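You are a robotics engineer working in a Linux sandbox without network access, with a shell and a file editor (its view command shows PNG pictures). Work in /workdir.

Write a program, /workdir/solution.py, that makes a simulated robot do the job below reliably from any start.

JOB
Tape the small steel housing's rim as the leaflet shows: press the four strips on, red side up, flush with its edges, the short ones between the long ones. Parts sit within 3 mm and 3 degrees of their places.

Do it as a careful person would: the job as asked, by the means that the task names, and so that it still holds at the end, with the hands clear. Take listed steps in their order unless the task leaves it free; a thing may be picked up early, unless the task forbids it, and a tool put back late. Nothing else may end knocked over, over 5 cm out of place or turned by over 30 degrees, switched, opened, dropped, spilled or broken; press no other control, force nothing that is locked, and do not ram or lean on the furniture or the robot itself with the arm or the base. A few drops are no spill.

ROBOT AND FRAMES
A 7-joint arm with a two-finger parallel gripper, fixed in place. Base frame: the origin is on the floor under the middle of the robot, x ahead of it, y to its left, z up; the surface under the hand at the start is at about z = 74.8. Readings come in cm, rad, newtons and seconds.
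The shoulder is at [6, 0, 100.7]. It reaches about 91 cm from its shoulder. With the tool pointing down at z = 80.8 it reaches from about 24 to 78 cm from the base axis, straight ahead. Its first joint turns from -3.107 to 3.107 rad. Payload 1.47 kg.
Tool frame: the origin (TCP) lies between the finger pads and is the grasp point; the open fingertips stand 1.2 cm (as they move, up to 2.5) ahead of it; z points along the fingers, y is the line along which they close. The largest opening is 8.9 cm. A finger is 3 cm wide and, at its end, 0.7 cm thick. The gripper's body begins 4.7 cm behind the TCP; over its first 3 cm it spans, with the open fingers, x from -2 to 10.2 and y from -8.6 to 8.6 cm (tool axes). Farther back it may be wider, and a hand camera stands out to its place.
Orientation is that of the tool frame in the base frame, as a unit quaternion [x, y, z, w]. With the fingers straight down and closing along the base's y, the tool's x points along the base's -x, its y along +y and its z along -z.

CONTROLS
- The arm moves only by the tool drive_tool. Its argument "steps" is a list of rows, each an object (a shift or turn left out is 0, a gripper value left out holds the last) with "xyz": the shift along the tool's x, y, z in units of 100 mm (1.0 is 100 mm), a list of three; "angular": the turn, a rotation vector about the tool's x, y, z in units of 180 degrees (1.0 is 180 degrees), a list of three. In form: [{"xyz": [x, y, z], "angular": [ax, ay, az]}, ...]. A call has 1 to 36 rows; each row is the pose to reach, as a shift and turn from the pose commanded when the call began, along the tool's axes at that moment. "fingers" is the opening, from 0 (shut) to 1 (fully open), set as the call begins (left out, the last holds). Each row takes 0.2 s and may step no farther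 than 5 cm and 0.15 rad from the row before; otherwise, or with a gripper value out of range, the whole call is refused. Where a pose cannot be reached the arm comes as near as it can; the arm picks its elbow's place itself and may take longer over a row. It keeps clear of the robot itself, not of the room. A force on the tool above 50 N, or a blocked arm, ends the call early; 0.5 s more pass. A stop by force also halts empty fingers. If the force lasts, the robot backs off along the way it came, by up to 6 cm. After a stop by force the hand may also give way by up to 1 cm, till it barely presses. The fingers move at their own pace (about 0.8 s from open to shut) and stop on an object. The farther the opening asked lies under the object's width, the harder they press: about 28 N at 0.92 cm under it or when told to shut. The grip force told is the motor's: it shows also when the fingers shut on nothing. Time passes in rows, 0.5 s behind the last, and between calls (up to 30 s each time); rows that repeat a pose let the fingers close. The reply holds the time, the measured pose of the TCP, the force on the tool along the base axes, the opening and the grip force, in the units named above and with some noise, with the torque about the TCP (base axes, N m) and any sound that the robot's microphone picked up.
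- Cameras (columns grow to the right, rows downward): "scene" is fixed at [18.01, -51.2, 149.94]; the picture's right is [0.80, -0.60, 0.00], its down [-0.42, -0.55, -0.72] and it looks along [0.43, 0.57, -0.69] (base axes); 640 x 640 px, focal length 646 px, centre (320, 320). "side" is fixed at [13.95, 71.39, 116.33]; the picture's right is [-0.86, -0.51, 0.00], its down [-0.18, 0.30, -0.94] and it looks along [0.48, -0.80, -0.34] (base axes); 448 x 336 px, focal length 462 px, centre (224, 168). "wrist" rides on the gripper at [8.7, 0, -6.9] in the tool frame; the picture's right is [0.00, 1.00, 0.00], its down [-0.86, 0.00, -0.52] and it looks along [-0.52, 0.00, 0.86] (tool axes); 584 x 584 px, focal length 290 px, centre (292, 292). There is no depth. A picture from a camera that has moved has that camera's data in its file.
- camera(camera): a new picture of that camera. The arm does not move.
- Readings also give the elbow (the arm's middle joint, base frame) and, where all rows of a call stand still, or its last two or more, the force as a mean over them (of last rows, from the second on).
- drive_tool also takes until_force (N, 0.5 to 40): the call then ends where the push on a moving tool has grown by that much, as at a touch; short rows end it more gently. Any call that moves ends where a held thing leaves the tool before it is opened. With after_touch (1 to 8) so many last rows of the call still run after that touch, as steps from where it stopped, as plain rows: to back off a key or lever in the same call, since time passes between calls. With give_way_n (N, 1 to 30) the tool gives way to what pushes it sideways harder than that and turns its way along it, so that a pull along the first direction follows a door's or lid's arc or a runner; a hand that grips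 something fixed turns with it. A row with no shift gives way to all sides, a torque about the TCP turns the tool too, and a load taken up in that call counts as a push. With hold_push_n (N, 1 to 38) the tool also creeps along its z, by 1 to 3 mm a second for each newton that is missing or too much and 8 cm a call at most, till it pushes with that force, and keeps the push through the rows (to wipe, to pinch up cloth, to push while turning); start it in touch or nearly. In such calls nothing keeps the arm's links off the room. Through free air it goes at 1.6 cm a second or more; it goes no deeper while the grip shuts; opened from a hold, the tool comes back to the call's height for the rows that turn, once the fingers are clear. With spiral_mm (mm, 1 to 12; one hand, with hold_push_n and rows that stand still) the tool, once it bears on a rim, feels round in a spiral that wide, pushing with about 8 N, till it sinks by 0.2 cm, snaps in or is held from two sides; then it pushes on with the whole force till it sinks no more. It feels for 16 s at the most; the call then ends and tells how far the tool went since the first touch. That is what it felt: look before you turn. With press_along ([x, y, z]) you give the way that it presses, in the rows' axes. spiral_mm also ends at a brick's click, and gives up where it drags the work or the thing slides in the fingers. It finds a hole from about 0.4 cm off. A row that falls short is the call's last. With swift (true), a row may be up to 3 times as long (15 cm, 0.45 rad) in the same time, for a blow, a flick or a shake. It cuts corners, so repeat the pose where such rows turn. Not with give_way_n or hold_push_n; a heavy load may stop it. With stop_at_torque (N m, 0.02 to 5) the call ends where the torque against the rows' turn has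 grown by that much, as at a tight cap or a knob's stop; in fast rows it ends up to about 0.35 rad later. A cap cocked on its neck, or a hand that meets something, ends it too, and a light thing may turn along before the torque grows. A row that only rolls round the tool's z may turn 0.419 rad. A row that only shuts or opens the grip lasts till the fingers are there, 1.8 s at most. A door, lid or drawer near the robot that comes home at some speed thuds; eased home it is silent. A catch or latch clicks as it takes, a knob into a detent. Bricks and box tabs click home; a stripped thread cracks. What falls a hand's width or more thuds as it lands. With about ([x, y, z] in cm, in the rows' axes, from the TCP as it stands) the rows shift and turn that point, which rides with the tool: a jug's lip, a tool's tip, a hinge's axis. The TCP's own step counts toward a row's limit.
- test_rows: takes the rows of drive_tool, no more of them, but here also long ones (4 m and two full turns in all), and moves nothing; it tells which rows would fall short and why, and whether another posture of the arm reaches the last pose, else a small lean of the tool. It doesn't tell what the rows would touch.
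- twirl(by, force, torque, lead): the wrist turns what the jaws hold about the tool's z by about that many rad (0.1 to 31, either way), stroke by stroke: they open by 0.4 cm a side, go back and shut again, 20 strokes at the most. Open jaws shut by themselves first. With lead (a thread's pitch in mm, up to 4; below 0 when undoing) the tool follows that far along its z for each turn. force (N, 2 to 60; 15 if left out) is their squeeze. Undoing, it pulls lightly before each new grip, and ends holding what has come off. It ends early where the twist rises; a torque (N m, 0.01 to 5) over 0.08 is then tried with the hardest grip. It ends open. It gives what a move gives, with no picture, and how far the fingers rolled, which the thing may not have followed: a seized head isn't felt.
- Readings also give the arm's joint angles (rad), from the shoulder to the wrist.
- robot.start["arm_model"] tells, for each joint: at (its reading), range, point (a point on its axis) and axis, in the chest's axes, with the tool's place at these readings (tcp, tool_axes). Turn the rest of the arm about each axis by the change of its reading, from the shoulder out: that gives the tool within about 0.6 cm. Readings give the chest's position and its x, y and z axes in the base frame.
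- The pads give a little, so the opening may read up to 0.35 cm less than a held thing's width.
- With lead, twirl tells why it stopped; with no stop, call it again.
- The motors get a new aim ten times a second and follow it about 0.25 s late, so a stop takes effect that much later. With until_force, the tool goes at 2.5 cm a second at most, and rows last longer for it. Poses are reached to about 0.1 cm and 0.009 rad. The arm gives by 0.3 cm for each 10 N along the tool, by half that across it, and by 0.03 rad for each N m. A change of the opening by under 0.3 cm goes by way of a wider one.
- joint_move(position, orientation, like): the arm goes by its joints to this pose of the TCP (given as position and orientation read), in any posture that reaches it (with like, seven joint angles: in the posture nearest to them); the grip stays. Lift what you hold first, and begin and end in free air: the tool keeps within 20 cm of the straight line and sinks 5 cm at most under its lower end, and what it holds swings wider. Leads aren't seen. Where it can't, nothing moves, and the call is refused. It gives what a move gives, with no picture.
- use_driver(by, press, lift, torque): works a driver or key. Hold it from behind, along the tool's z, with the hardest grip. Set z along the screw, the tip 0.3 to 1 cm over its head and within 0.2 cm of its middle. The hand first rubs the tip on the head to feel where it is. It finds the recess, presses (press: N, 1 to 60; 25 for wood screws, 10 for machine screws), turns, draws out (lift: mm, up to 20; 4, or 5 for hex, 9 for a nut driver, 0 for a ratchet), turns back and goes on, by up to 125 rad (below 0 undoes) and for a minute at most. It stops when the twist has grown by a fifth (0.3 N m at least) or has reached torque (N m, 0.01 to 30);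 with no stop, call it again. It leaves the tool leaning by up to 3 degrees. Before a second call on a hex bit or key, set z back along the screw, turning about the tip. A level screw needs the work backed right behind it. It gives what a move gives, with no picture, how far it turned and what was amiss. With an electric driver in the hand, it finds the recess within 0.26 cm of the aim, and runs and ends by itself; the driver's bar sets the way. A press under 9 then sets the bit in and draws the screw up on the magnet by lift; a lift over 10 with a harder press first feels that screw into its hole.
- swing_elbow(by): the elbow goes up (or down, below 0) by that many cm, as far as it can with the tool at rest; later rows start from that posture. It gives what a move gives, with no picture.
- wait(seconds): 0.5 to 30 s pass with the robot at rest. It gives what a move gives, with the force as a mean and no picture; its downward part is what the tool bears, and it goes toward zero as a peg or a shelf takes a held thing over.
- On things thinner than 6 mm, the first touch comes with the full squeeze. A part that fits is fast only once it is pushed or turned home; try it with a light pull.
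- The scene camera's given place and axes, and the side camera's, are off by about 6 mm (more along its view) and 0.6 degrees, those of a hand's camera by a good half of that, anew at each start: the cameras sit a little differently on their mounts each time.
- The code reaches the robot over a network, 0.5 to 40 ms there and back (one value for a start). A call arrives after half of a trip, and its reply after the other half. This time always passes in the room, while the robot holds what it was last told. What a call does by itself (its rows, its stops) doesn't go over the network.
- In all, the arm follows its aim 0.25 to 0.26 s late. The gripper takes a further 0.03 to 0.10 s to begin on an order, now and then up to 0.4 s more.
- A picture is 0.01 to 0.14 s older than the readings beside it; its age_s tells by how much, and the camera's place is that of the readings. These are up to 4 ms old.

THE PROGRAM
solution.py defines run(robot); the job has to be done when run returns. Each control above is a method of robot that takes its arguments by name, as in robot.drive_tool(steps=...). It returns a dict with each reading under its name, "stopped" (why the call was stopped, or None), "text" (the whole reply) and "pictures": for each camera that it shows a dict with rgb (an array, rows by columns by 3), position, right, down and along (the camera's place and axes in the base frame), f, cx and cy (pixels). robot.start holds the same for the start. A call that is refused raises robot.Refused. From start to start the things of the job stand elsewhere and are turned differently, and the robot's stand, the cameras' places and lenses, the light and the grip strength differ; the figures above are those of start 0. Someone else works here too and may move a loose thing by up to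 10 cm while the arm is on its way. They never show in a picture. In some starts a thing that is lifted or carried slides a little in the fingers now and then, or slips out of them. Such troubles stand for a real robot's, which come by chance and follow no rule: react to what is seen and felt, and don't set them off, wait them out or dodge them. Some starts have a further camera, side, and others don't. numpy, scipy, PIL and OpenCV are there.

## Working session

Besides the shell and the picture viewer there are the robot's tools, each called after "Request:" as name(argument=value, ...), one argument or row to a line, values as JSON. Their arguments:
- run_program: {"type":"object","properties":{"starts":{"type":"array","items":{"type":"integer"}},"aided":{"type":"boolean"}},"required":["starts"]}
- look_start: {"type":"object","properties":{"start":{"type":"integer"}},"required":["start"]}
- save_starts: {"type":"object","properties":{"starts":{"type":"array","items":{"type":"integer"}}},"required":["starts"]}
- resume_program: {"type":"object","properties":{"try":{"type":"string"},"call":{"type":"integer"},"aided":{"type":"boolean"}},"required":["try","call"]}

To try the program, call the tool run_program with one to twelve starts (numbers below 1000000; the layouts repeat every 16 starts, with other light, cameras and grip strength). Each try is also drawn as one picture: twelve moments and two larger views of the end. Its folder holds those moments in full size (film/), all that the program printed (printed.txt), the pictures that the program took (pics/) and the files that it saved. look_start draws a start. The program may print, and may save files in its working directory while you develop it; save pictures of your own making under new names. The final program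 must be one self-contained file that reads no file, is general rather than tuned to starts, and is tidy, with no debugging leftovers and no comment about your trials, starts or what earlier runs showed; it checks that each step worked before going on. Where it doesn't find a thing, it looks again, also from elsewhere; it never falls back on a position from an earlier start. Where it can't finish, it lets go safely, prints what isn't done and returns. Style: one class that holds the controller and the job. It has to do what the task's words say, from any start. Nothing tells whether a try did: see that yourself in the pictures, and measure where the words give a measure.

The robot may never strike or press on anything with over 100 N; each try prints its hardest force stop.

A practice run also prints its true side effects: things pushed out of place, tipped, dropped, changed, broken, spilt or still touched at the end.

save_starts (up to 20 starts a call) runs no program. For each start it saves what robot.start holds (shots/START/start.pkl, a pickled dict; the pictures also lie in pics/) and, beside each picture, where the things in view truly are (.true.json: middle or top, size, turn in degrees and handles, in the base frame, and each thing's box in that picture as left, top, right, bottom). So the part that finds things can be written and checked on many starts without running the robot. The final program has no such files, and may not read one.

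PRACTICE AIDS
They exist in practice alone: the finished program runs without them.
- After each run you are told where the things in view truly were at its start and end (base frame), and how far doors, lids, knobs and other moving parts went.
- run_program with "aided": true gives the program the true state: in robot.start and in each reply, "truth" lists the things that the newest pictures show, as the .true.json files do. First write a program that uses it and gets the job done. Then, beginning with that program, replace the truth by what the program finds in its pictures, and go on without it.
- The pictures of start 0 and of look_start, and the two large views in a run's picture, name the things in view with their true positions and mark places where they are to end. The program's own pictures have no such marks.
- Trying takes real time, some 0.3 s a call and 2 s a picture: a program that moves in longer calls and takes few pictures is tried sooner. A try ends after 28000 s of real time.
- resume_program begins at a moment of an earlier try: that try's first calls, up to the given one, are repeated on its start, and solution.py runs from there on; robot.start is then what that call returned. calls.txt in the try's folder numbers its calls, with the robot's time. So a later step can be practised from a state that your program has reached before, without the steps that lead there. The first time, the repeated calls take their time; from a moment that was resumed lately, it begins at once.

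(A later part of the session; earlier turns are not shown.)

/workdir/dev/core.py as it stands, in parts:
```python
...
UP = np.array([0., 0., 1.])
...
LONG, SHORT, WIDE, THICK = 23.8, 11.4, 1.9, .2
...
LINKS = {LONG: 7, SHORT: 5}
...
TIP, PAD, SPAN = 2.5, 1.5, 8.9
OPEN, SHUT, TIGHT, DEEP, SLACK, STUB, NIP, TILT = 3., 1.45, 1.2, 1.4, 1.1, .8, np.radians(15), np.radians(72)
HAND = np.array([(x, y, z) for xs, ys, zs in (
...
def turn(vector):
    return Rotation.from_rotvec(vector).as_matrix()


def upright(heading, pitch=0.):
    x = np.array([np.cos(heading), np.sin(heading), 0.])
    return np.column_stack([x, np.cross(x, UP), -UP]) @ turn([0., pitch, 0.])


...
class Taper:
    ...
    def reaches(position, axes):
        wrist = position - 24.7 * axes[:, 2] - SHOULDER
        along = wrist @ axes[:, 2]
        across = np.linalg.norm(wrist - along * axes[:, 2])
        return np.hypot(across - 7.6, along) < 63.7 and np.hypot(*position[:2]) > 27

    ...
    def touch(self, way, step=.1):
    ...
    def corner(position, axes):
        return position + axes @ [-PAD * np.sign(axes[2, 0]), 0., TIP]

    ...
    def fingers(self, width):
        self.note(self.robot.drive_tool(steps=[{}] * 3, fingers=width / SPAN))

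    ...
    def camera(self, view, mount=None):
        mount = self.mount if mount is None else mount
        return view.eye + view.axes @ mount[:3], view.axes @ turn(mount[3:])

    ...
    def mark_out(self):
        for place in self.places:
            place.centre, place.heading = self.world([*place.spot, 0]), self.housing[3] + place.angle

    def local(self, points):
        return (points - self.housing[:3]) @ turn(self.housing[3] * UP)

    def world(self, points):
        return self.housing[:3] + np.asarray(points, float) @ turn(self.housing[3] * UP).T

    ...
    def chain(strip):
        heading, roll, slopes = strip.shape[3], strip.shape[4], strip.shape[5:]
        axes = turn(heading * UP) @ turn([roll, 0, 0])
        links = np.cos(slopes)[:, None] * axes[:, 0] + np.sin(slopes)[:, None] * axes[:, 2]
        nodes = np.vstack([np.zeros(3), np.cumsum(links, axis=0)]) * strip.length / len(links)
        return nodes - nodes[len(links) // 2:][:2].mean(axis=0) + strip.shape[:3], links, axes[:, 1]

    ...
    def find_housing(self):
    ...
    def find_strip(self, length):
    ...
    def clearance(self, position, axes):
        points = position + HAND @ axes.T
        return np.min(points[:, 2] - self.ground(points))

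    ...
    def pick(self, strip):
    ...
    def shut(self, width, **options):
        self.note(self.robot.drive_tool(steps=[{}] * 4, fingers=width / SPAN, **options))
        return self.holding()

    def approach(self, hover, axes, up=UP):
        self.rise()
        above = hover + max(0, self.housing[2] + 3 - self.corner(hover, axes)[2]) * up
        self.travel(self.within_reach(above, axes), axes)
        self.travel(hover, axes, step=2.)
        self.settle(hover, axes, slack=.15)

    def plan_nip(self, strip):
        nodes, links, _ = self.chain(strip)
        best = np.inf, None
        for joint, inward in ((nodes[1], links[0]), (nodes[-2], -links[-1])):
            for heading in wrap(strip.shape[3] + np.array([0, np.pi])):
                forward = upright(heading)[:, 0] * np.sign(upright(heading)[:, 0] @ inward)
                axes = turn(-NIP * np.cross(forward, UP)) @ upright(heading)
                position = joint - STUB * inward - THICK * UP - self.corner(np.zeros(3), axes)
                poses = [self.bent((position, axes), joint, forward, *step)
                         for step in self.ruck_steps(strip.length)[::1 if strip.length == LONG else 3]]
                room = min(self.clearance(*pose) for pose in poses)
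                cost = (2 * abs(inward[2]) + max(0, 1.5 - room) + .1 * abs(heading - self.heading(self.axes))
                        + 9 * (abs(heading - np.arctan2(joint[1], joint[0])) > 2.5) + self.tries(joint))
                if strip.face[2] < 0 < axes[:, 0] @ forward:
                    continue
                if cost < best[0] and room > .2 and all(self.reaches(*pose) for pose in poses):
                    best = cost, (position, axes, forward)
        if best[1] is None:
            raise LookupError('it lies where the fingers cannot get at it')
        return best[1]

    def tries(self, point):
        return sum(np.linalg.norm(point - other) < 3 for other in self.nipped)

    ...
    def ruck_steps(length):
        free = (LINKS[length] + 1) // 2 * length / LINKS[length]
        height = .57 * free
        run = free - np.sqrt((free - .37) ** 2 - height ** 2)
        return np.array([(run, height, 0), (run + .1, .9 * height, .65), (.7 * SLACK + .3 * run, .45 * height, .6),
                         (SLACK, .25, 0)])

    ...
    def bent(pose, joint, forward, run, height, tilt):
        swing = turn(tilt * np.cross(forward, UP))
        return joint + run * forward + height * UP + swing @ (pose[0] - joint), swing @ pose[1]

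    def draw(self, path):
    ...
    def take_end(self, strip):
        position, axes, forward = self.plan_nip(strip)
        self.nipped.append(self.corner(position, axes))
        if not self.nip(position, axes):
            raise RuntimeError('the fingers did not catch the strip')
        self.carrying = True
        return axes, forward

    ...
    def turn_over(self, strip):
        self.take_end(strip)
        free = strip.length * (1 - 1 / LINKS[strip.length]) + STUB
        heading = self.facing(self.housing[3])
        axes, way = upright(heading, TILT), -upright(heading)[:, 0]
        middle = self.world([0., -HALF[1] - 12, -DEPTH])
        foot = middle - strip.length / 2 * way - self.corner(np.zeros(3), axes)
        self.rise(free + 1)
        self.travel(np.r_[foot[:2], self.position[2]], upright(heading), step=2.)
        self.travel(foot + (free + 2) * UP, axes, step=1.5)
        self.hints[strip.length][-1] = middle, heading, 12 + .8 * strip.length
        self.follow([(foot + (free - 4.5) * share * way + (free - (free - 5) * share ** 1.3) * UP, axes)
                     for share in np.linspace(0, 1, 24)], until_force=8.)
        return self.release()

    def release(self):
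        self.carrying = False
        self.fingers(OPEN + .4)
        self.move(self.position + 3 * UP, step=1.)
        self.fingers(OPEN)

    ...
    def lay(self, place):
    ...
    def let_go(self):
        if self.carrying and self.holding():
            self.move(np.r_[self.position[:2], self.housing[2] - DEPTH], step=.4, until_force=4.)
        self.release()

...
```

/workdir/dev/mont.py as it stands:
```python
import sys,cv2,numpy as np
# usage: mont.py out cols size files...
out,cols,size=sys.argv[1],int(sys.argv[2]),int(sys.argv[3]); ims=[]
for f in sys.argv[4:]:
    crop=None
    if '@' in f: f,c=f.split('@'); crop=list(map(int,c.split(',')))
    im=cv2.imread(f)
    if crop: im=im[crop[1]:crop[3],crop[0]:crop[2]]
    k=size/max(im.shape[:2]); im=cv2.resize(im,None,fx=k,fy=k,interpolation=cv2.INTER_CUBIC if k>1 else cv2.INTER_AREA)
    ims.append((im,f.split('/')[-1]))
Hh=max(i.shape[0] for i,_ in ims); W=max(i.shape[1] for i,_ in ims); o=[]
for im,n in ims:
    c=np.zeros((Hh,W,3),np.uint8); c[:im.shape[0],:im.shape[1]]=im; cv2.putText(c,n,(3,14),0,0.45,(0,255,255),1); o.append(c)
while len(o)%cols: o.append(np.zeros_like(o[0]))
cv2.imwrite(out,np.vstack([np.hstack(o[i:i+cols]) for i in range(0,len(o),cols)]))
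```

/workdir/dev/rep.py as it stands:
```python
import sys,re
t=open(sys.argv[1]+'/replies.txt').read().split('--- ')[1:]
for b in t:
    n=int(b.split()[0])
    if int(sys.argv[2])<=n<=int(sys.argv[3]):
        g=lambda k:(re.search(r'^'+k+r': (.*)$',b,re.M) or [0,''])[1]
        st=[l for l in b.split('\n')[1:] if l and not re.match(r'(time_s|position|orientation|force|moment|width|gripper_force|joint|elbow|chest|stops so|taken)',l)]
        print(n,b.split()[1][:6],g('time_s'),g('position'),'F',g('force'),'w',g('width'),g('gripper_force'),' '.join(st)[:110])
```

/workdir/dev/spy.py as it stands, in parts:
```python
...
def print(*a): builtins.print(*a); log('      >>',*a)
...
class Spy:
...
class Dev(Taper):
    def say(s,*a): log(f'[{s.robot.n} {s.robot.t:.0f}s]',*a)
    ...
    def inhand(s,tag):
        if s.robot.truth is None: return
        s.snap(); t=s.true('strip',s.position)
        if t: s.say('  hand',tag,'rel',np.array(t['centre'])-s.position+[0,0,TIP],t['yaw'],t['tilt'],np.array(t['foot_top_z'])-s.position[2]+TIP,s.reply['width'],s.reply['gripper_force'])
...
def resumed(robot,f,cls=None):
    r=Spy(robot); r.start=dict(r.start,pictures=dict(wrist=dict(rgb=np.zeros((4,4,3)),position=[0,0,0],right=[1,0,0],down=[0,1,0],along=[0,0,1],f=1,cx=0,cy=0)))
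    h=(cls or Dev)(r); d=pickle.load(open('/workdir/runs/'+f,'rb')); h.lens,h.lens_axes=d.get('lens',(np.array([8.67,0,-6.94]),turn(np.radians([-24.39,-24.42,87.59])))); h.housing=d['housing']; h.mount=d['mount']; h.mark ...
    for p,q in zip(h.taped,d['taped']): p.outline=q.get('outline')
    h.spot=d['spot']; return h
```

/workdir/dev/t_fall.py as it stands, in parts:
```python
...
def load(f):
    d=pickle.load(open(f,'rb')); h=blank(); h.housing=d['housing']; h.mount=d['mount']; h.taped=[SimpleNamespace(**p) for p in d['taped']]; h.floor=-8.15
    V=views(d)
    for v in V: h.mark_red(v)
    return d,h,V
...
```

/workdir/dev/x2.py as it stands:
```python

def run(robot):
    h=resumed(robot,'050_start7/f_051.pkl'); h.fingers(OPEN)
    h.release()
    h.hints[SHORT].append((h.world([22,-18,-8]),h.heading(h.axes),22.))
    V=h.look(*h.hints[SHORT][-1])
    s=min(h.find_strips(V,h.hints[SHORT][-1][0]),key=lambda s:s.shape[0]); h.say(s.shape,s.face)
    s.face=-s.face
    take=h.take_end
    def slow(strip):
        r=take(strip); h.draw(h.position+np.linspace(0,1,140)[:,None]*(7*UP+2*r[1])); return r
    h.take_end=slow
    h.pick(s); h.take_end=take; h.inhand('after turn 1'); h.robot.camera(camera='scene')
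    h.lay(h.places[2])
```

```bash
cd /workdir && cat runs/054_start7/log.txt | cut -c1-200
```

```text
[12 111s] find at [ 22. -18.  -8.] [(11.4, 1.0, 1.0), (11.4, 1.0, 1.0)]
[12 111s] [ 46.9  -31.51  74.34   1.64  -0.15  -0.     0.01   0.02  -0.01   0.  ] [-0.15 -0.01  0.99]
[19 124s]   nip True 1.89 [ 17.63 -10.76  -8.14] [0.6, 0.7, 0.0]
[32 174s]   hand after turn 1 rel [-0.11 -1.44 -7.62] -92.0 0 [-7.72 -7.52] 3.0 0.0
[40 182s] find at [ -0.  -20.   -8.2] [(11.4, 1.0, 1.0)]
[40 182s] strip [  3.09 -20.13  -8.02] [88.  0. -0.  0. -1. -0.  0.]
[40 182s]   peel
[45 192s]   nip True 1.87 [ -1.06 -19.96  -8.15] [-0.5, 0.4, 0.7]
[48 209s] picked arcs [3.85 4.45] depth [0.27 0.12] head 88.0 1.87 15.5
[57 225s]   settled 2 [ 0.   -0.03 -0.03] [0.21 0.18 0.11]
[58 225s]   hand low rel [-4.97 -0.01 -0.2 ] 180.0 0 [-0.5  0. ] 1.87 15.9
[66 233s] INSPECT left short strip [ 0.1  -0.06] H [57.33 -9.74] -90.01 seen [-0.07  0.07] yaw -0.1 top 0.14 m 1.0 true (array([-0.,  0.]), 180.0, [82.2, 82.5], [57.3, -9.7])
```

```bash
cd /workdir && python dev/rep.py runs/054_start7 19 33; ls runs/054_start7/film runs/054_start7/pics | head -60
```

```text
19 drive_ 124.3 [46.52, -26.49, 76.84] F [0.6, 0.7, 0.0] w 1.89 16.4 mean force: [1.01, -0.06, 0.31]
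20 drive_ 132.1 [46.54, -27.07, 78.56] F [1.0, -0.3, 0.2] w 1.89 16.9 
21 drive_ 139.8 [46.6, -27.51, 80.49] F [0.0, 0.4, -0.1] w 1.91 16.2 
22 drive_ 147.6 [46.73, -28.05, 82.32] F [0.7, -0.2, 0.8] w 1.91 16.2 
23 drive_ 154.1 [46.6, -28.42, 83.75] F [-0.6, -0.6, 0.3] w 1.91 16.5 
24 drive_ 155.9 [46.59, -28.52, 89.86] F [-0.3, -0.1, 0.2] w 1.91 16.3 
25 drive_ 157.6 [46.53, -28.45, 95.88] F [0.3, -0.4, -0.7] w 1.91 16.6 
26 drive_ 161.0 [37.34, -5.8, 95.96] F [0.5, -0.6, 0.1] w 1.91 16.5 
27 drive_ 163.9 [37.39, -6.05, 88.0] F [0.9, 0.0, 1.7] w 1.88 16.7 
28 drive_ 169.9 [37.31, -11.31, 81.26] F [-0.2, 1.3, -0.5] w 1.94 16.4 
29 drive_ 171.2 [37.32, -11.31, 81.26] F [0.6, 0.2, 0.0] w 3.44 0.0 mean force: [0.05, 0.09, -0.06]
30 drive_ 172.8 [37.31, -11.36, 84.22] F [0.9, 0.5, -0.3] w 3.44 0.0 
31 drive_ 174.1 [37.31, -11.36, 84.22] F [-0.3, -0.5, -0.1] w 3.0 0.0 mean force: [0.12, -0.05, 0.09]
32 camera   F  w   
33 camera   F  w   
runs/054_start7/film:
00_70s.png
01_83s.png
02_90s.png
03_103s.png
04_115s.png
05_132s.png
06_140s.png
07_156s.png
08_174s.png
09_200s.png
10_210s.png
11_233s.png

runs/054_start7/pics:
083_wrist.json
083_wrist.png
086_wrist.json
086_wrist.png
088_wrist.json
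088_wrist.png
115_wrist.json
115_wrist.png
116_scene.json
116_scene.png
119_wrist.json
119_wrist.png
121_wrist.json
121_wrist.png
123_wrist.json
123_wrist.png
145_wrist.json
145_wrist.png
151_wrist.json
151_wrist.png
153_wrist.json
153_wrist.png
```

```bash
cd /workdir && python - <<'E'
s=open('dev/core.py').read()
a=s.index("    def plan_nip(self, strip):"); b=s.index("    def tries(self, point):")
s=s[:a]+'''    def plan_nip(self, strip):
        nodes, links, _ = self.chain(strip)
        flipped = strip.face[2] < 0
        steps = [(0, 0, 0)] if flipped else self.ruck_steps(strip.length)[::1 if strip.length == LONG else 3]
        best = np.inf, None
        for joint, inward in ((nodes[1], links[0]), (nodes[-2], -links[-1])):
            forward = inward * [1, 1, 0] / np.hypot(*inward[:2])
            for sign in (-1,) if flipped else (-1, 1):
                heading = np.arctan2(sign * forward[1], sign * forward[0])
                axes = turn((NIP if flipped else -NIP) * np.cross(forward, UP)) @ upright(heading)
                position = joint - STUB * inward - THICK * UP - self.corner(np.zeros(3), axes)
                poses = [self.bent((position, axes), joint, forward, *step) for step in steps]
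                room = min(self.clearance(*pose) for pose in poses)
                cost = (2 * abs(inward[2]) + max(0, 1.5 - room) + .1 * abs(heading - self.heading(self.axes))
                        + 9 * (abs(heading - np.arctan2(joint[1], joint[0])) > 2.5) + self.tries(joint))
                if cost < best[0] and room > .2 and all(self.reaches(*pose) for pose in poses):
                    best = cost, (position, axes, forward)
        if best[1] is None:
            raise LookupError('it lies where the fingers cannot get at it')
        return best[1]

'''+s[b:]
s=s.replace("np.radians(15), np.radians(72)","np.radians(15), np.radians(76)")
open('dev/core.py','w').write(s)
E
grep -n "def plan_nip" -A22 dev/core_v3.py | head -24; cat dev/core.py dev/spy.py dev/x2.py > solution.py
```

```text
677:    def plan_nip(self, strip):
678-        nodes, links, _ = self.chain(strip)
679-        best = np.inf, None
680-        for joint, inward in ((nodes[1], links[0]), (nodes[-2], -links[-1])):
681-            for heading in wrap(strip.shape[3] + np.array([0, np.pi])):
682-                forward = upright(heading)[:, 0] * np.sign(upright(heading)[:, 0] @ inward)
683-                axes = turn(-NIP * np.cross(forward, UP)) @ upright(heading)
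684-                position = joint - STUB * inward - THICK * UP - self.corner(np.zeros(3), axes)
685-                poses = [self.bent((position, axes), joint, forward, *step)
686-                         for step in self.ruck_steps(strip.length)[::1 if strip.length == LONG else 3]]
687-                room = min(self.clearance(*pose) for pose in poses)
688-                cost = (2 * abs(inward[2]) + max(0, 1.5 - room) + .1 * abs(heading - self.heading(self.axes))
689-                        + 9 * (abs(heading - np.arctan2(joint[1], joint[0])) > 2.5) + self.tries(joint))
690-                if cost < best[0] and room > .2 and all(self.reaches(*pose) for pose in poses):
691-                    best = cost, (position, axes, forward)
692-        if best[1] is None:
693-            raise LookupError('it lies where the fingers cannot get at it')
694-        return best[1]
695-
696-    def tries(self, point):
697-        return sum(np.linalg.norm(point - other) < 3 for other in self.nipped)
698-
699-    @staticmethod
```

```bash
cd /workdir && python - <<'E'
s=open('dev/core.py').read()
s=s.replace("""            forward = inward * [1, 1, 0] / np.hypot(*inward[:2])
            for sign in (-1,) if flipped else (-1, 1):
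""","""            forward = upright(strip.shape[3])[:, 0]
            forward = forward * np.sign(forward @ inward)
            for sign in (-1,) if flipped else (-1, 1):
""")
open('dev/core.py','w').write(s)
E
cat dev/core.py dev/spy.py dev/x2.py > solution.py
```

```text
(no output)
```

Request:
resume_program(
  try="053_start7",
  call=57,
  aided=true,
)

```text
start 7: the program crashed; ended at 156 s after 21 calls; force stops 0; side effects: none; picture: runs/055_start7/film.png
truly, at the start (base frame, cm): long foam tape strip middle [58.9, 20.1, 77.7], turned -90.0 degrees; long foam tape strip middle [64.9, 18.5, 77.7], turned -90.0 degrees; short foam tape strip middle [58.8, -32.5, 78.1], turned -91.0 degrees; short foam tape strip middle [64.8, -32.9, 78.1], turned -88.0 degrees; small steel housing middle [57.3, -9.7, 78.7], turned -90.0 degrees; taping leaflet middle [89.0, -17.2, 87.3], turned -93.0 degrees
truly, at the end (base frame, cm): long foam tape strip middle [42.6, 23.2, 74.2], turned -85.0 degrees; long foam tape strip middle [64.9, 18.5, 77.7], turned -90.0 degrees; short foam tape strip middle [46.9, -31.5, 74.1], turned -89.0 degrees; short foam tape strip middle [64.8, -32.9, 78.1], turned -88.0 degrees; small steel housing middle [57.3, -9.7, 78.7], turned -90.0 degrees; taping leaflet middle [89.0, -17.2, 87.3], turned -93.0 degrees
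Traceback (most recent call last):
  File "solution.py", line 1102, in run
    h.pick(s); h.take_end=take; h.inhand('after turn 1'); h.robot.camera(camera='scene')
    ~~~~~~^^^
  File "solution.py", line 1054, in pick
    h=Taper.pick(s,strip)
  File "solution.py", line 697, in pick
    return self.topple(strip) if strip.face[2] > -.4 else self.turn_over(strip)
                                                          ~~~~~~~~~~~~~~^^^^^^^
  File "solution.py", line 839, in turn_over
    self.take_end(strip)
    ~~~~~~~~~~~~~^^^^^^^
  File "solution.py", line 1100, in slow
    r=take(strip); h.draw(h.position+np.linspace(0,1,140)[:,None]*(7*UP+2*r[1])); return r
                   ~~~~~~^^^^^^^^^^^^^^^^^^^^^^^^^^^^^^^^^^^^^^^^^^^^^^^^^^^^^^^
  File "solution.py", line 778, in draw
    raise RuntimeError('the strip slipped out of the fingers')
RuntimeError: the strip slipped out of the fingers
```

```bash
cd /workdir && cat runs/055_start7/log.txt | cut -c1-200
```

```text
[12 111s] find at [ 22. -18.  -8.] [(11.4, 1.0, 1.0), (11.4, 1.0, 1.0)]
[12 111s] [ 46.87 -31.52  74.4    1.64  -0.16   0.02   0.01   0.01  -0.01  -0.02] [-0.16 -0.01  0.99]
[17 128s]   nip True 1.9 [ 26.06 -10.13  -8.15] [-0.2, -1.3, -0.2]
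   !! 21 156.3 stopped in row 25: the held thing left the tool; the commanded pose is [47.0, -33.08, 83.4]
```

```bash
cd /workdir && cat > dev/x2.py <<'E'

def run(robot):
    h=resumed(robot,'050_start7/f_051.pkl'); h.fingers(OPEN)
    h.release()
    s=h.find_strip(SHORT); s.face=-s.face
    nip=h.nip
    def air(position,axes):
        h.approach(position+1.2*UP,axes); h.touch(-1.45*UP); r=h.shut(TIGHT); h.draw(h.position+np.linspace(0,1,40)[:,None]*(3*UP)); return r
    h.nip=air
    h.pick(s); h.nip=nip; h.inhand('after turn 1'); h.robot.camera(camera='scene')
    h.lay(h.places[2])
E
cat dev/core.py dev/spy.py dev/x2.py > solution.py
```

```text
(no output)
```

Request:
resume_program(
  try="050_start7",
  call=42,
  aided=true,
)

```text
start 7: the program ran to its end; ended at 247 s after 94 calls; force stops 0; side effects: none; picture: runs/056_start7/film.png
truly, at the start (base frame, cm): long foam tape strip middle [58.9, 20.1, 77.7], turned -90.0 degrees; long foam tape strip middle [64.9, 18.5, 77.7], turned -90.0 degrees; short foam tape strip middle [58.8, -32.5, 78.1], turned -91.0 degrees; short foam tape strip middle [64.8, -32.9, 78.1], turned -88.0 degrees; small steel housing middle [57.3, -9.7, 78.7], turned -90.0 degrees; taping leaflet middle [89.0, -17.2, 87.3], turned -93.0 degrees
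truly, at the end (base frame, cm): long foam tape strip middle [42.6, 23.2, 74.2], turned -85.0 degrees; long foam tape strip middle [64.9, 18.5, 77.7], turned -90.0 degrees; short foam tape strip middle [57.2, 1.4, 82.3], turned 0.0 degrees; short foam tape strip middle [64.8, -32.9, 78.1], turned -88.0 degrees; small steel housing middle [57.3, -9.7, 78.7], turned -90.0 degrees; taping leaflet middle [89.0, -17.2, 87.3], turned -93.0 degrees
left short strip: the strip slipped out of the fingers; trying again
left short strip: the strip slipped out of the fingers; trying again
```

```bash
cd /workdir && cat runs/056_start7/log.txt | cut -c1-200
```

```text
[10 84s] find at [27.  2. -4.] [(11.4, 1.0, 1.0), (11.4, 1.0, 1.0)]
[10 84s] strip [22.77  1.49 -4.05] [89.  1. -2. -0. -0.  1. -1.]
[25 129s]   hand after turn 1 rel [-0.11 -3.47 -7.4 ] 91.0 180 [-7.5 -7.3] 2.96 0.0
[33 137s] find at [ -0.  -20.   -8.2] []
[33 137s] strip [  1.86 -20.28  -8.13] [91. -1.  1.  0. -0. -0.  1.]
[38 148s]   nip True 1.88 [  6.1  -20.24  -8.16] [0.5, 0.5, 0.0]
   !! 39 149.8 stopped in row 6: the held thing left the tool; the commanded pose is  [37.15, -15.16, 82.89]
      >> left short strip: the strip slipped out of the fingers; trying again
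[39 150s] DROP at [  5.48 -20.17   0.71] holding False
[40 150s]      short [  1.82 -20.42  -7.68] 89.0 173 [74.0, 74.9]
[50 161s] find at [  5.3  -20.26  -6.  ] []
[50 161s] strip [  1.83 -20.44  -7.84] [89. -2. -1.  1.  7.  7.  1.]
[57 180s]   nip True 1.94 [ -2.3  -20.46  -8.16] [0.2, 0.2, 0.9]
   !! 60 186.4 stopped in row 4: the held thing left the tool; the commanded pose is  [37.39, -6.04, 95.93]
      >> left short strip: the strip slipped out of the fingers; trying again
[60 186s] DROP at [ -3.64 -19.93  13.75] holding False
[61 186s]      short [ -5.07 -17.02  -8.08] 136.0 0 [74.0, 74.2]
[70 196s] find at [ -1.47 -20.48  -6.  ] [(11.4, 1.0, 1.0)]
[70 196s] strip [ -5.08 -17.04  -7.81] [136.   1.   2.   2.   1.   1.  -4.]
[70 196s]   peel
[75 206s]   nip True 1.86 [ -8.05 -20.1   -8.17] [-0.4, 1.0, -0.6]
[77 222s] picked arcs [3.97 4.57] depth [0.27 0.12] head 136.0 1.86 16.9
[85 239s]   settled 1 [0.   0.03 0.04] [-0.11 -0.17 -0.05]
[86 239s]   hand low rel [-5.19  0.03 -0.27] 0.0 0 [-0.57  0.03] 1.86 16.3
[94 247s] INSPECT left short strip [0.12 0.02] H [57.31 -9.7 ] -89.92 seen [-0.07  0.08] yaw 0.2 top 0.22 m 1.0 true (array([-0.08,  0.1 ]), 0.0, [82.2, 82.5], [57.3, -9.7])
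```

```bash
cd /workdir && python - <<'E'
s=open('dev/core.py').read()
s=s.replace("turn((NIP if flipped else -NIP) * np.cross(forward, UP))","turn(-(.05 if flipped else NIP) * np.cross(forward, UP))")
s=s.replace("np.radians(15), np.radians(76)","np.radians(15), np.radians(80)")
s=s.replace("(free - (free - 5) * share ** 1.3)","(free - (free - 5.5) * share ** 1.5)")
open('dev/core.py','w').write(s)
E
cat > dev/x3.py <<'E'

def run(robot):
    h=resumed(robot,'050_start7/f_051.pkl'); h.fingers(OPEN)
    h.hints[SHORT].append((h.world([0,-20,-8]),h.housing[3],22.))
    h.lay(h.places[2])
E
cat dev/core.py dev/spy.py dev/x3.py > solution.py; sed -n 64,70p runs/056_start7/calls.txt
```

```text
64 126.2 s drive_tool
65 127.7 s drive_tool
66 128.8 s drive_tool
67 128.9 s camera
68 128.9 s camera
69 130.3 s drive_tool
70 133.4 s drive_tool
```

Request:
resume_program(
  try="056_start7",
  call=68,
  aided=true,
)

```text
start 7: the program ran to its end; ended at 351 s after 125 calls; force stops 0; side effects: none; picture: runs/057_start7/film.png
truly, at the start (base frame, cm): long foam tape strip middle [58.9, 20.1, 77.7], turned -90.0 degrees; long foam tape strip middle [64.9, 18.5, 77.7], turned -90.0 degrees; short foam tape strip middle [58.8, -32.5, 78.1], turned -91.0 degrees; short foam tape strip middle [64.8, -32.9, 78.1], turned -88.0 degrees; small steel housing middle [57.3, -9.7, 78.7], turned -90.0 degrees; taping leaflet middle [89.0, -17.2, 87.3], turned -93.0 degrees
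truly, at the end (base frame, cm): long foam tape strip middle [42.6, 23.2, 74.2], turned -85.0 degrees; long foam tape strip middle [64.9, 18.5, 77.7], turned -90.0 degrees; short foam tape strip middle [57.4, 1.3, 82.3], turned -1.0 degrees; short foam tape strip middle [64.8, -32.9, 78.1], turned -88.0 degrees; small steel housing middle [57.3, -9.6, 78.7], turned -90.0 degrees; taping leaflet middle [89.0, -17.2, 87.3], turned -93.0 degrees
left short strip: the strip slipped out of the fingers; trying again
left short strip: the strip slipped out of the fingers; trying again
left short strip: the strip slipped out of the fingers; trying again
```

```bash
cd /workdir && cat runs/057_start7/log.txt | cut -c1-200
```

```text
[8 138s] find at [ -0. -20.  -8.] []
[8 138s] strip [  1.54 -20.25  -8.2 ] [91. -1.  1.  0. -0. -0.  3.]
[13 149s]   nip True 1.85 [  5.86 -20.25  -8.15] [0.5, 0.3, -0.1]
[28 175s] find at [ -0.  -20.   -8.2] []
[28 175s] strip [ -2.4  -19.9   -8.18] [90. -2. -1.  0.  1. -1.  2.]
[33 187s]   nip True 1.9 [  1.98 -20.08  -8.12] [-0.7, 0.3, 0.8]
   !! 34 189.1 stopped in row 6: the held thing left the tool; the commanded pose is  [37.21, -12.98, 82.73]
      >> left short strip: the strip slipped out of the fingers; trying again
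[34 189s] DROP at [  3.3  -20.11   0.55] holding False
[35 189s]      short [ -2.18 -20.12  -8.08] 89.0 180 [74.0, 74.2]
[45 200s] find at [  3.35 -20.09  -6.  ] []
[45 200s] strip [ -2.14 -20.15  -8.13] [89. -1.  0. -0.  1. -1.  1.]
[50 218s]   nip True 1.89 [ -6.46 -20.18  -8.16] [1.2, -0.3, 0.1]
   !! 51 219.5 stopped in row 6: the held thing left the tool; the commanded pose is  [37.13, -1.78, 82.23]
      >> left short strip: the strip slipped out of the fingers; trying again
[51 220s] DROP at [ -7.9  -20.18   0.05] holding False
[52 220s]      short [ -2.08 -20.12  -7.78] 90.0 174 [74.0, 74.8]
[62 231s] find at [ -7.83 -20.16  -6.  ] []
[62 231s] strip [ -2.08 -20.13  -7.88] [90. -1. -0. -6. -5. -2.  1.]
[67 243s]   nip True 1.94 [ -6.28 -19.99  -8.17] [0.0, 0.3, 1.0]
   !! 68 244.7 stopped in row 6: the held thing left the tool; the commanded pose is  [37.38, -1.96, 82.59]
      >> left short strip: the strip slipped out of the fingers; trying again
[68 245s] DROP at [ -7.72 -19.93   0.41] holding False
[69 245s]      short [ -2.08 -20.12  -7.48] 89.0 169 [74.0, 75.4]
[79 256s] find at [ -7.66 -19.98  -6.  ] []
[79 256s] strip [ -2.05 -20.08  -7.57] [ 89.  -0.  -2.  -8. -10.  -7.  -2.]
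[84 273s]   nip True 1.86 [  2.15 -20.21  -8.14] [-0.6, 0.2, -0.4]
[99 300s] find at [ -0.  -20.   -8.2] [(11.4, 1.0, 1.0)]
[99 300s] strip [ -0.03 -20.03  -8.  ] [90.  0.  1. -1.  0. -0. -1.]
[99 300s]   peel
[104 310s]   nip True 1.89 [ -4.13 -19.99  -8.13] [1.2, 0.5, 0.1]
[107 327s] picked arcs [-4.4 -3.8] depth [0.12 0.27] head -90.0 1.89 16.4
[116 343s]   settled 2 [ 0.04  0.03 -0.12] [-0.24  0.06 -0.12]
[117 343s]   hand low rel [ 4.95 -0.06 -0.21] -1.0 0 [-0.41 -0.01] 1.89 16.3
[125 351s] INSPECT left short strip [0.15 0.12] H [57.35 -9.59] -90.26 seen [-0.04 -0.12] yaw -0.3 top 0.32 m 1.0 true (array([ 0.05, -0.1 ]), -1.0, [82.2, 82.4], [57.3, -9.6])
```

```bash
cd /workdir && python dev/rep.py runs/057_start7 13 22; cat > dev/x4.py <<'E'

def run(robot):
    h=resumed(robot,'050_start7/f_051.pkl'); h.fingers(OPEN)
    h.hints[SHORT].append((h.world([0,-20,-8]),h.housing[3],22.))
    fo=h.follow
    def follow(poses,**k):
        if k.get('until_force')!=8.: return fo(poses,**k)
        for i in range(0,len(poses),6):
            h.robot.camera(camera='side'); h.inhand('arc'); fo(poses[i:i+6],**k)
        h.robot.camera(camera='side'); h.inhand('arc')
    h.follow=follow
    h.pick(h.find_strip(SHORT)); h.inhand('end'); h.robot.camera(camera='side')
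E
python - <<'E'
s=open('/workdir/dev/core.py').read()
s=s.replace("""        self.take_end(strip)
        free = strip.length * (1 - 1 / LINKS[strip.length]) + STUB
""","""        forward = self.take_end(strip)[1]
        free = strip.length * (1 - 1 / LINKS[strip.length]) + STUB
        self.draw(self.position + np.arange(0, .85 * free, .07)[:, None] * (UP + .35 * forward))
""")
open('/workdir/dev/core.py','w').write(s)
E
cat dev/core.py dev/spy.py dev/x4.py > solution.py; ls runs/057_start7/pics | head -3; python - <<'E'
import pickle,glob
for f in sorted(glob.glob('/workdir/shots/*/start.pkl'))[:20]:
    print(f.split('/')[-2],list(pickle.load(open(f,'rb'))['pictures']),end='; ')
E
```

```text
13 drive_ 148.7 [37.1, -16.9, 76.61] F [0.5, 0.3, -0.1] w 1.85 16.3 mean force: [0.01, -0.09, 0.42]
14 drive_ 150.5 [37.22, -16.92, 82.67] F [-0.3, -0.9, -0.1] w 1.85 16.7 
15 drive_ 153.0 [37.23, -16.88, 95.64] F [-0.1, -0.4, -0.3] w 1.85 16.8 
16 drive_ 154.2 [37.4, -13.25, 95.59] F [-0.6, -0.2, -0.3] w 1.85 16.1 
17 drive_ 157.3 [37.21, -13.04, 87.88] F [-0.1, -0.2, -0.1] w 1.85 16.4 
18 drive_ 163.3 [37.3, -7.94, 81.37] F [-0.1, -0.3, 0.3] w 1.85 15.4 
19 drive_ 164.7 [37.3, -7.94, 81.37] F [-0.3, 0.8, 0.0] w 3.41 0.0 mean force: [-0.26, -0.15, 0.13]
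20 drive_ 166.2 [37.29, -7.8, 84.27] F [-0.4, -0.3, 0.5] w 3.41 0.0 
21 drive_ 167.6 [37.29, -7.81, 84.27] F [0.6, -0.9, 0.4] w 2.98 0.0 mean force: [-0.12, -0.06, 0.13]
22 drive_ 168.9 [37.28, -7.96, 88.13] F [0.9, -0.6, -0.6] w 2.98 0.0 
088_scene.json
088_scene.png
092_wrist.json
0 ['scene', 'wrist', 'side']; 1 ['scene', 'wrist', 'side']; 10 ['scene', 'wrist', 'side']; 11 ['scene', 'wrist', 'side']; 12 ['scene', 'wrist', 'side']; 13 ['scene', 'wrist', 'side']; 14 ['scene', 'wrist', 'side']; 15 ['scene', 'wrist', 'side']; 2 ['scene', 'wrist', 'side']; 3 ['scene', 'wrist', 'side']; 4 ['scene', 'wrist', 'side']; 5 ['scene', 'wrist', 'side']; 6 ['scene', 'wrist', 'side']; 7 ['scene', 'wrist', 'side']; 8 ['scene', 'wrist', 'side']; 9 ['scene', 'wrist', 'side']; 
```

Request:
resume_program(
  try="056_start7",
  call=68,
  aided=true,
)

```text
start 7: the program crashed; ended at 182 s after 21 calls; force stops 0; side effects: none; picture: runs/058_start7/film.png
truly, at the start (base frame, cm): long foam tape strip middle [58.9, 20.1, 77.7], turned -90.0 degrees; long foam tape strip middle [64.9, 18.5, 77.7], turned -90.0 degrees; short foam tape strip middle [58.8, -32.5, 78.1], turned -91.0 degrees; short foam tape strip middle [64.8, -32.9, 78.1], turned -88.0 degrees; small steel housing middle [57.3, -9.7, 78.7], turned -90.0 degrees; taping leaflet middle [89.0, -17.2, 87.3], turned -93.0 degrees
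truly, at the end (base frame, cm): long foam tape strip middle [42.6, 23.2, 74.2], turned -85.0 degrees; long foam tape strip middle [64.9, 18.5, 77.7], turned -90.0 degrees; short foam tape strip middle [36.2, -14.5, 74.2], turned 109.0 degrees; short foam tape strip middle [64.8, -32.9, 78.1], turned -88.0 degrees; small steel housing middle [57.3, -9.7, 78.7], turned -90.0 degrees
Traceback (most recent call last):
  File "solution.py", line 1102, in run
    h.pick(h.find_strip(SHORT)); h.inhand('end'); h.robot.camera(camera='side')
    ~~~~~~^^^^^^^^^^^^^^^^^^^^^
  File "solution.py", line 1055, in pick
    h=Taper.pick(s,strip)
  File "solution.py", line 697, in pick
    return self.topple(strip) if strip.face[2] > -.4 else self.turn_over(strip)
                                                          ~~~~~~~~~~~~~~^^^^^^^
  File "solution.py", line 848, in turn_over
    self.travel(foot + (free + 2) * UP, axes, step=1.5)
    ~~~~~~~~~~~^^^^^^^^^^^^^^^^^^^^^^^^^^^^^^^^^^^^^^^^
  File "solution.py", line 107, in travel
    raise RuntimeError('the strip slipped out of the fingers')
RuntimeError: the strip slipped out of the fingers
```

```bash
cd /workdir && cat runs/058_start7/log.txt | cut -c1-200; ls runs/058_start7/pics/*side.png; python dev/mont.py /tmp/a.png 3 520 runs/058_start7/pics/*side.png
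```

```text
[8 138s] find at [ -0. -20.  -8.] []
[8 138s] strip [  1.53 -20.24  -8.21] [91. -1.  1. -0. -0. -0.  2.]
[13 150s]   nip True 1.85 [  5.75 -20.09  -8.17] [0.5, 0.3, -0.1]
   !! 21 182.2 stopped in row 7: the held thing left the tool; the commanded pose is  [37.32, -13.09, 92.42]ls: cannot access 'runs/058_start7/pics/*side.png': No such file or directory
[ WARN:0@0.041] global loadsave.cpp:275 findDecoder imread_('runs/058_start7/pics/*side.png'): can't open/read file: check file path/integrity
Traceback (most recent call last):
  File "/workdir/dev/mont.py", line 9, in <module>
    k=size/max(im.shape[:2]); im=cv2.resize(im,None,fx=k,fy=k,interpolation=cv2.INTER_CUBIC if k>1 else cv2.INTER_AREA)
               ^^^^^^^^
AttributeError: 'NoneType' object has no attribute 'shape'
```

View /tmp/a.png

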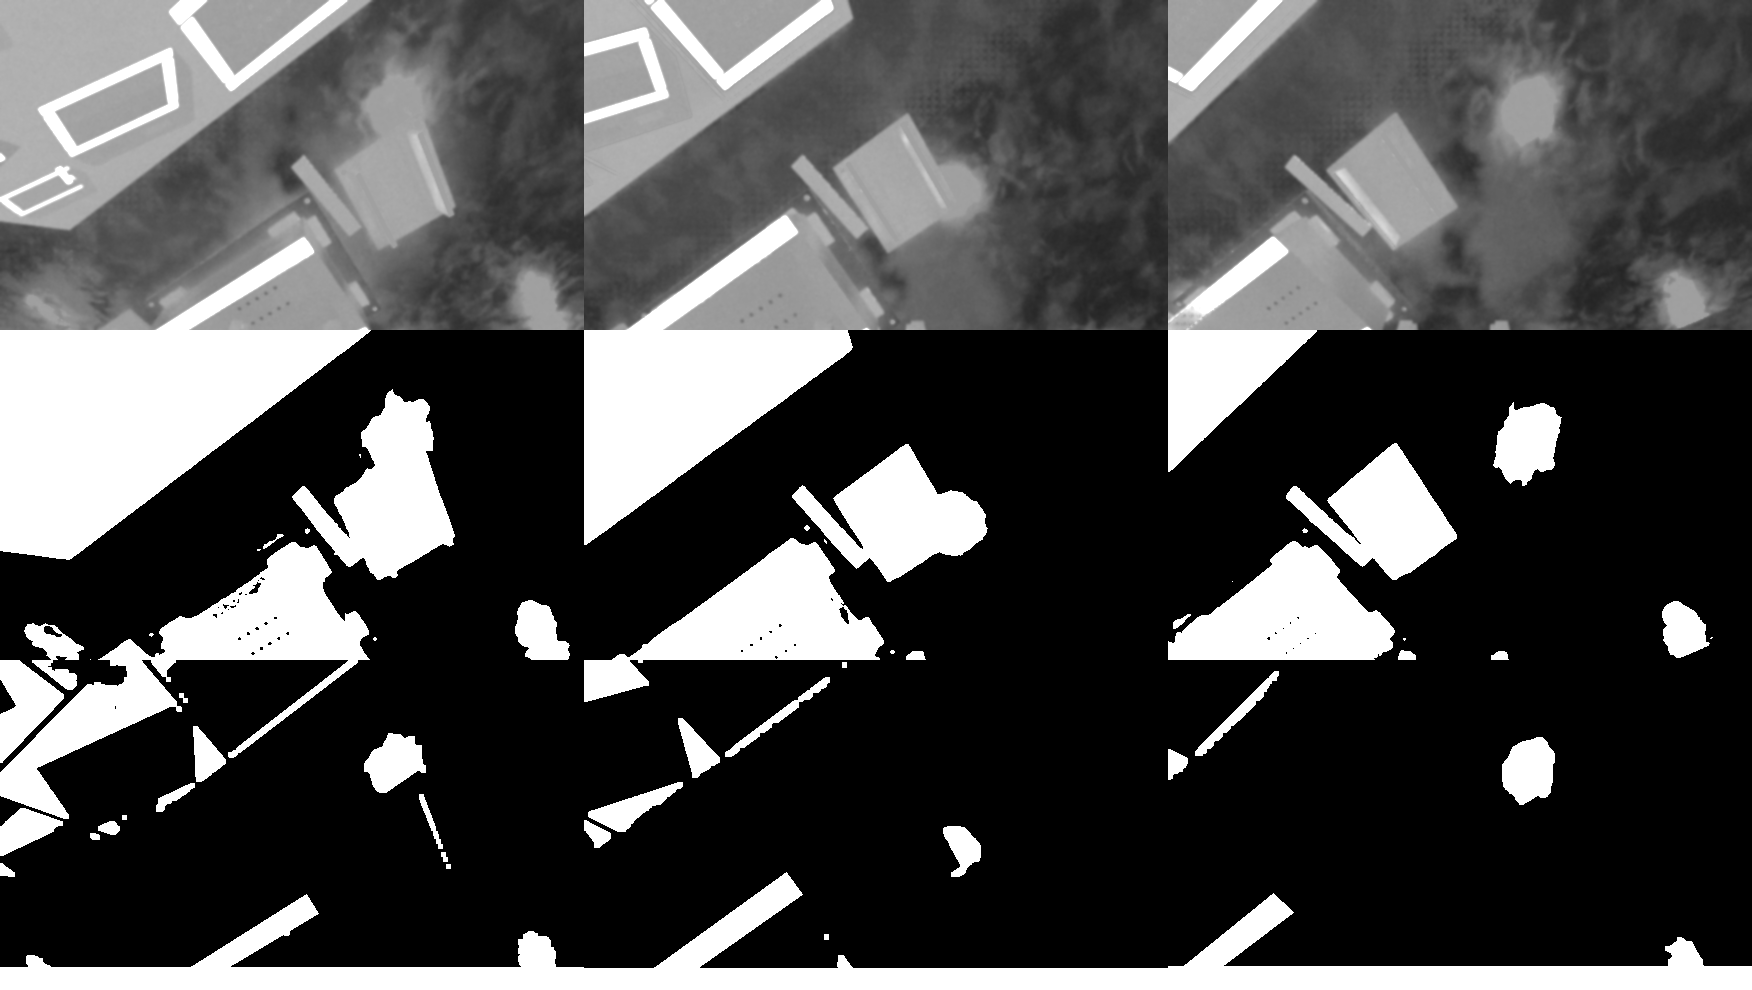

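```bash
cd /workdir && for s in $(seq 0 15); do echo -n "$s:"; cat runs/04[6-9]_start$s/log.txt runs/050_start$s/log.txt 2>/dev/null | grep -c DROP; done | tr '\n' ' '; cat > dev/x4.py <<'E'

def run(robot):
    h=Dev(Spy(robot)); h.fingers(OPEN); h.find_housing(); h.mark_out()
    s=h.find_strip(SHORT); s.face=-s.face
    nip=h.nip
    def air(position,axes):
        c=h.corner(position,axes); axes=upright(h.heading(axes),-.3); position=c-h.corner(np.zeros(3),axes)
        h.approach(position+1.2*UP,axes); h.touch(-1.45*UP); r=h.shut(TIGHT); h.draw(h.position+np.linspace(0,1,40)[:,None]*(3*UP)); return r
    h.nip=air
    h.pick(s); h.nip=nip; h.inhand('after turn 1')
    fo=h.follow
    def follow(poses,**k):
        if k.get('until_force')!=8.: return fo(poses,**k)
        for i in range(0,len(poses),6):
            h.robot.camera(camera='side'); h.robot.camera(camera='scene'); h.inhand('arc'); fo(poses[i:i+6],**k)
        h.robot.camera(camera='side'); h.robot.camera(camera='scene'); h.inhand('arc')
    h.follow=follow
    h.pick(h.find_strip(SHORT)); h.inhand('end'); h.robot.camera(camera='side')
E
cat dev/core.py dev/spy.py dev/x4.py > solution.py
```

```text
0:2 1:3 2:2 3:0 4:0 5:2 6:0 7:3 8:0 9:1 10:0 11:0 12:0 13:0 14:0 15:0 
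```

Request:
run_program(
  starts=[4],
  aided=true,
)

```text
start 4: the program crashed; ended at 71 s after 38 calls; force stops 0; side effects: none; picture: runs/059_start4/film.png
truly, at the start (base frame, cm): long foam tape strip middle [58.9, 30.1, 77.7], turned -90.0 degrees; long foam tape strip middle [64.9, 28.5, 77.7], turned -90.0 degrees; short foam tape strip middle [58.8, -22.5, 78.1], turned -91.0 degrees; short foam tape strip middle [64.8, -22.9, 78.1], turned -88.0 degrees; small steel housing middle [57.3, 0.3, 78.7], turned -90.0 degrees
truly, at the end (base frame, cm): long foam tape strip middle [58.9, 30.1, 77.7], turned -90.0 degrees; long foam tape strip middle [64.9, 28.5, 77.7], turned -90.0 degrees; short foam tape strip middle [59.1, -22.1, 78.1], turned -91.0 degrees; short foam tape strip middle [64.8, -22.9, 78.1], turned -88.0 degrees; small steel housing middle [57.3, 0.3, 78.7], turned -90.0 degrees; taping leaflet middle [83.4, 0.2, 87.3], turned -90.0 degrees; tape roll middle [88.8, -42.0, 77.0], turned -40.0 degrees; tape roll middle [88.8, -41.7, 75.0], turned -90.0 degrees
Traceback (most recent call last):
  File "solution.py", line 1100, in run
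    h.pick(s); h.nip=nip; h.inhand('after turn 1')
    ~~~~~~^^^
  File "solution.py", line 1055, in pick
    h=Taper.pick(s,strip)
  File "solution.py", line 697, in pick
    return self.topple(strip) if strip.face[2] > -.4 else self.turn_over(strip)
                                                          ~~~~~~~~~~~~~~^^^^^^^
  File "solution.py", line 839, in turn_over
    forward = self.take_end(strip)[1]
              ~~~~~~~~~~~~~^^^^^^^
  File "solution.py", line 800, in take_end
    if not self.nip(position, axes):
           ~~~~~~~~^^^^^^^^^^^^^^^^
  File "solution.py", line 1098, in air
    h.approach(position+1.2*UP,axes); h.touch(-1.45*UP); r=h.shut(TIGHT); h.draw(h.position+np.linspace(0,1,40)[:,None]*(3*UP)); return r
                                                                          ~~~~~~^^^^^^^^^^^^^^^^^^^^^^^^^^^^^^^^^^^^^^^^^^^^^^^
  File "solution.py", line 778, in draw
    raise RuntimeError('the strip slipped out of the fingers')
RuntimeError: the strip slipped out of the fingers
```

```bash
cd /workdir && cat runs/059_start4/log.txt | cut -c1-200; rm /tmp/a.png; python dev/mont.py /tmp/a.png 3 520 runs/059_start4/pics/*side.png
```

```text
[27 46s] housing [57.31  0.34 82.17] -89.92 [-0.33  0.29  0.31]
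[33 53s] find at [27.  2. -4.] [(11.4, 1.0, 1.0), (11.4, 1.0, 1.0)]
[33 53s] strip [22.82  1.47 -4.04] [89.  1. -2.  0.  0. -0.  1.]
   !! 38 70.7 stopped in row 32: the held thing left the tool; the commanded pose is [59.15, -18.8, 82.81]
```

View /tmp/a.png

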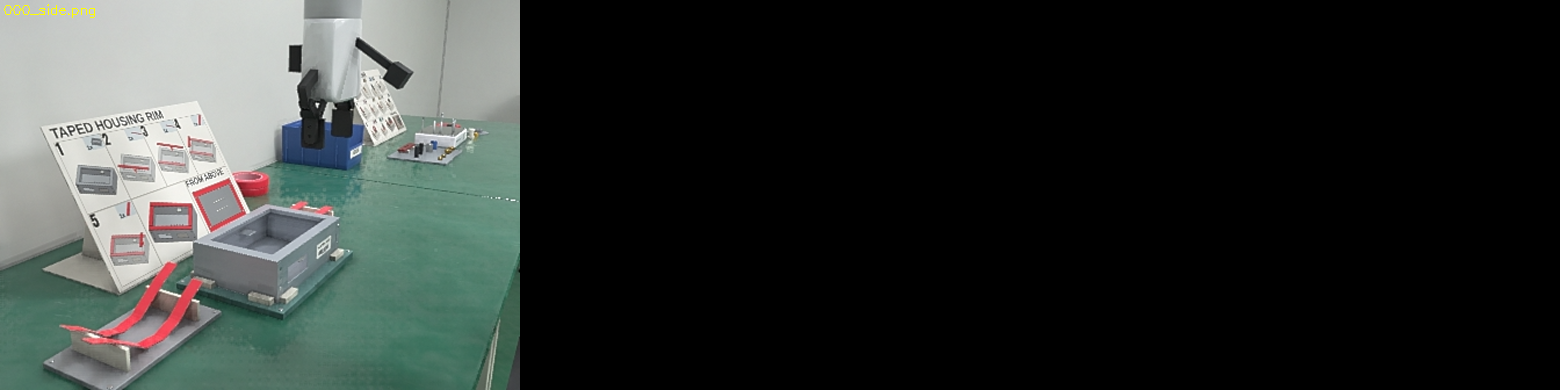

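```bash
cd /workdir && cat > dev/x4.py <<'E'

def run(robot):
    h=resumed(robot,'059_start4/f_033.pkl'); h.fingers(OPEN)
    s=h.find_strip(SHORT); s.face=-s.face
    nip=h.nip
    def air(position,axes):
        h.approach(position+1.2*UP,axes); h.touch(-1.45*UP); r=h.shut(TIGHT); h.say(h.local(h.corner(h.position,h.axes))); return r
    h.nip=air
    fo=h.follow
    def follow(poses,**k):
        if k.get('until_force')!=8.: return fo(poses,**k)
        for i in range(0,len(poses),6):
            h.robot.camera(camera='side'); h.robot.camera(camera='scene'); h.inhand('arc'); fo(poses[i:i+6],**k)
        h.robot.camera(camera='side'); h.robot.camera(camera='scene'); h.inhand('arc')
    h.follow=follow
    h.pick(s); h.nip=nip; h.inhand('after turn 1'); h.robot.camera(camera='scene')
E
cat dev/core.py dev/spy.py dev/x4.py > solution.py
```

```text
(no output)
```

Request:
resume_program(
  try="059_start4",
  call=27,
  aided=true,
)

```text
start 4: the program crashed; ended at 70 s after 12 calls; force stops 0; side effects: none; picture: runs/060_start4/film.png
truly, at the start (base frame, cm): long foam tape strip middle [58.9, 30.1, 77.7], turned -90.0 degrees; long foam tape strip middle [64.9, 28.5, 77.7], turned -90.0 degrees; short foam tape strip middle [58.8, -22.5, 78.1], turned -91.0 degrees; short foam tape strip middle [64.8, -22.9, 78.1], turned -88.0 degrees; small steel housing middle [57.3, 0.3, 78.7], turned -90.0 degrees
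truly, at the end (base frame, cm): long foam tape strip middle [58.9, 30.1, 77.7], turned -90.0 degrees; long foam tape strip middle [64.9, 28.5, 77.7], turned -90.0 degrees; short foam tape strip middle [58.9, -22.8, 78.1], turned -92.0 degrees; short foam tape strip middle [64.8, -22.9, 78.1], turned -88.0 degrees; small steel housing middle [57.3, 0.3, 78.7], turned -90.0 degrees; taping leaflet middle [83.4, 0.2, 87.3], turned -90.0 degrees; tape roll middle [88.8, -42.0, 77.0], turned -40.0 degrees; tape roll middle [88.8, -41.7, 75.0], turned -90.0 degrees
Traceback (most recent call last):
  File "solution.py", line 1106, in run
    h.pick(s); h.nip=nip; h.inhand('after turn 1'); h.robot.camera(camera='scene')
    ~~~~~~^^^
  File "solution.py", line 1055, in pick
    h=Taper.pick(s,strip)
  File "solution.py", line 697, in pick
    return self.topple(strip) if strip.face[2] > -.4 else self.turn_over(strip)
                                                          ~~~~~~~~~~~~~~^^^^^^^
  File "solution.py", line 841, in turn_over
    self.draw(self.position + np.arange(0, .85 * free, .07)[:, None] * (UP + .35 * forward))
    ~~~~~~~~~^^^^^^^^^^^^^^^^^^^^^^^^^^^^^^^^^^^^^^^^^^^^^^^^^^^^^^^^^^^^^^^^^^^^^^^^^^^^^^^
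  File "solution.py", line 778, in draw
    raise RuntimeError('the strip slipped out of the fingers')
RuntimeError: the strip slipped out of the fingers
```

```bash
cd /workdir && cat runs/060_start4/log.txt | cut -c1-200; rm /tmp/a.png; python dev/mont.py /tmp/a.png 3 520 $(ls runs/060_start4/pics/*side.png | tail -5)
```

```text
[7 54s] find at [27.  2. -4.] [(11.4, 1.0, 1.0), (11.4, 1.0, 1.0)]
[7 54s] strip [22.81  1.47 -4.04] [89.  1. -2.  1.  1. -1.  2.]
[11 64s] [18.69  1.58 -4.54]
   !! 12 70.5 stopped in row 28: the held thing left the tool; the commanded pose is [58.93, -17.65, 82.1]ls: cannot access 'runs/060_start4/pics/*side.png': No such file or directory
Traceback (most recent call last):
  File "/workdir/dev/mont.py", line 11, in <module>
    Hh=max(i.shape[0] for i,_ in ims); W=max(i.shape[1] for i,_ in ims); o=[]
ValueError: max() iterable argument is empty
```

View /tmp/a.png

```text
The path /tmp/a.png does not exist. Please provide a valid path.
```

```bash
cd /workdir && cat > dev/x4.py <<'E'

def run(robot):
    h=resumed(robot,'050_start7/f_051.pkl'); h.fingers(OPEN)
    h.hints[SHORT].append((h.world([0,-20,-8]),h.housing[3],22.))
    fo=h.follow
    def follow(poses,**k):
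        if k.get('until_force')!=8.: return fo(poses,**k)
        for i in range(0,len(poses),6):
            h.robot.camera(camera='side'); h.robot.camera(camera='scene'); h.inhand('arc'); fo(poses[i:i+6],**k)
        h.robot.camera(camera='side'); h.robot.camera(camera='scene'); h.inhand('arc')
    h.follow=follow
    for _ in range(4):
        try:
            s=h.find_strip(SHORT)
            if s.face[2]>0: break
            h.pick(s); h.inhand('end'); h.robot.camera(camera='side'); break
        except RuntimeError as e:
            h.say(e); h.let_go()
E
cat dev/core.py dev/spy.py dev/x4.py > solution.py
```

```text
(no output)
```

Request:
resume_program(
  try="056_start7",
  call=68,
  aided=true,
)

```text
start 7: the program ran to its end; ended at 237 s after 63 calls; force stops 0; side effects: none; picture: runs/061_start7/film.png
truly, at the start (base frame, cm): long foam tape strip middle [58.9, 20.1, 77.7], turned -90.0 degrees; long foam tape strip middle [64.9, 18.5, 77.7], turned -90.0 degrees; short foam tape strip middle [58.8, -32.5, 78.1], turned -91.0 degrees; short foam tape strip middle [64.8, -32.9, 78.1], turned -88.0 degrees; small steel housing middle [57.3, -9.7, 78.7], turned -90.0 degrees; taping leaflet middle [89.0, -17.2, 87.3], turned -93.0 degrees
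truly, at the end (base frame, cm): long foam tape strip middle [42.6, 23.2, 74.2], turned -85.0 degrees; long foam tape strip middle [64.9, 18.5, 77.7], turned -90.0 degrees; short foam tape strip middle [37.3, -8.5, 74.1], turned -90.0 degrees; short foam tape strip middle [64.8, -32.9, 78.1], turned -88.0 degrees; small steel housing middle [57.3, -9.7, 78.7], turned -90.0 degrees
```

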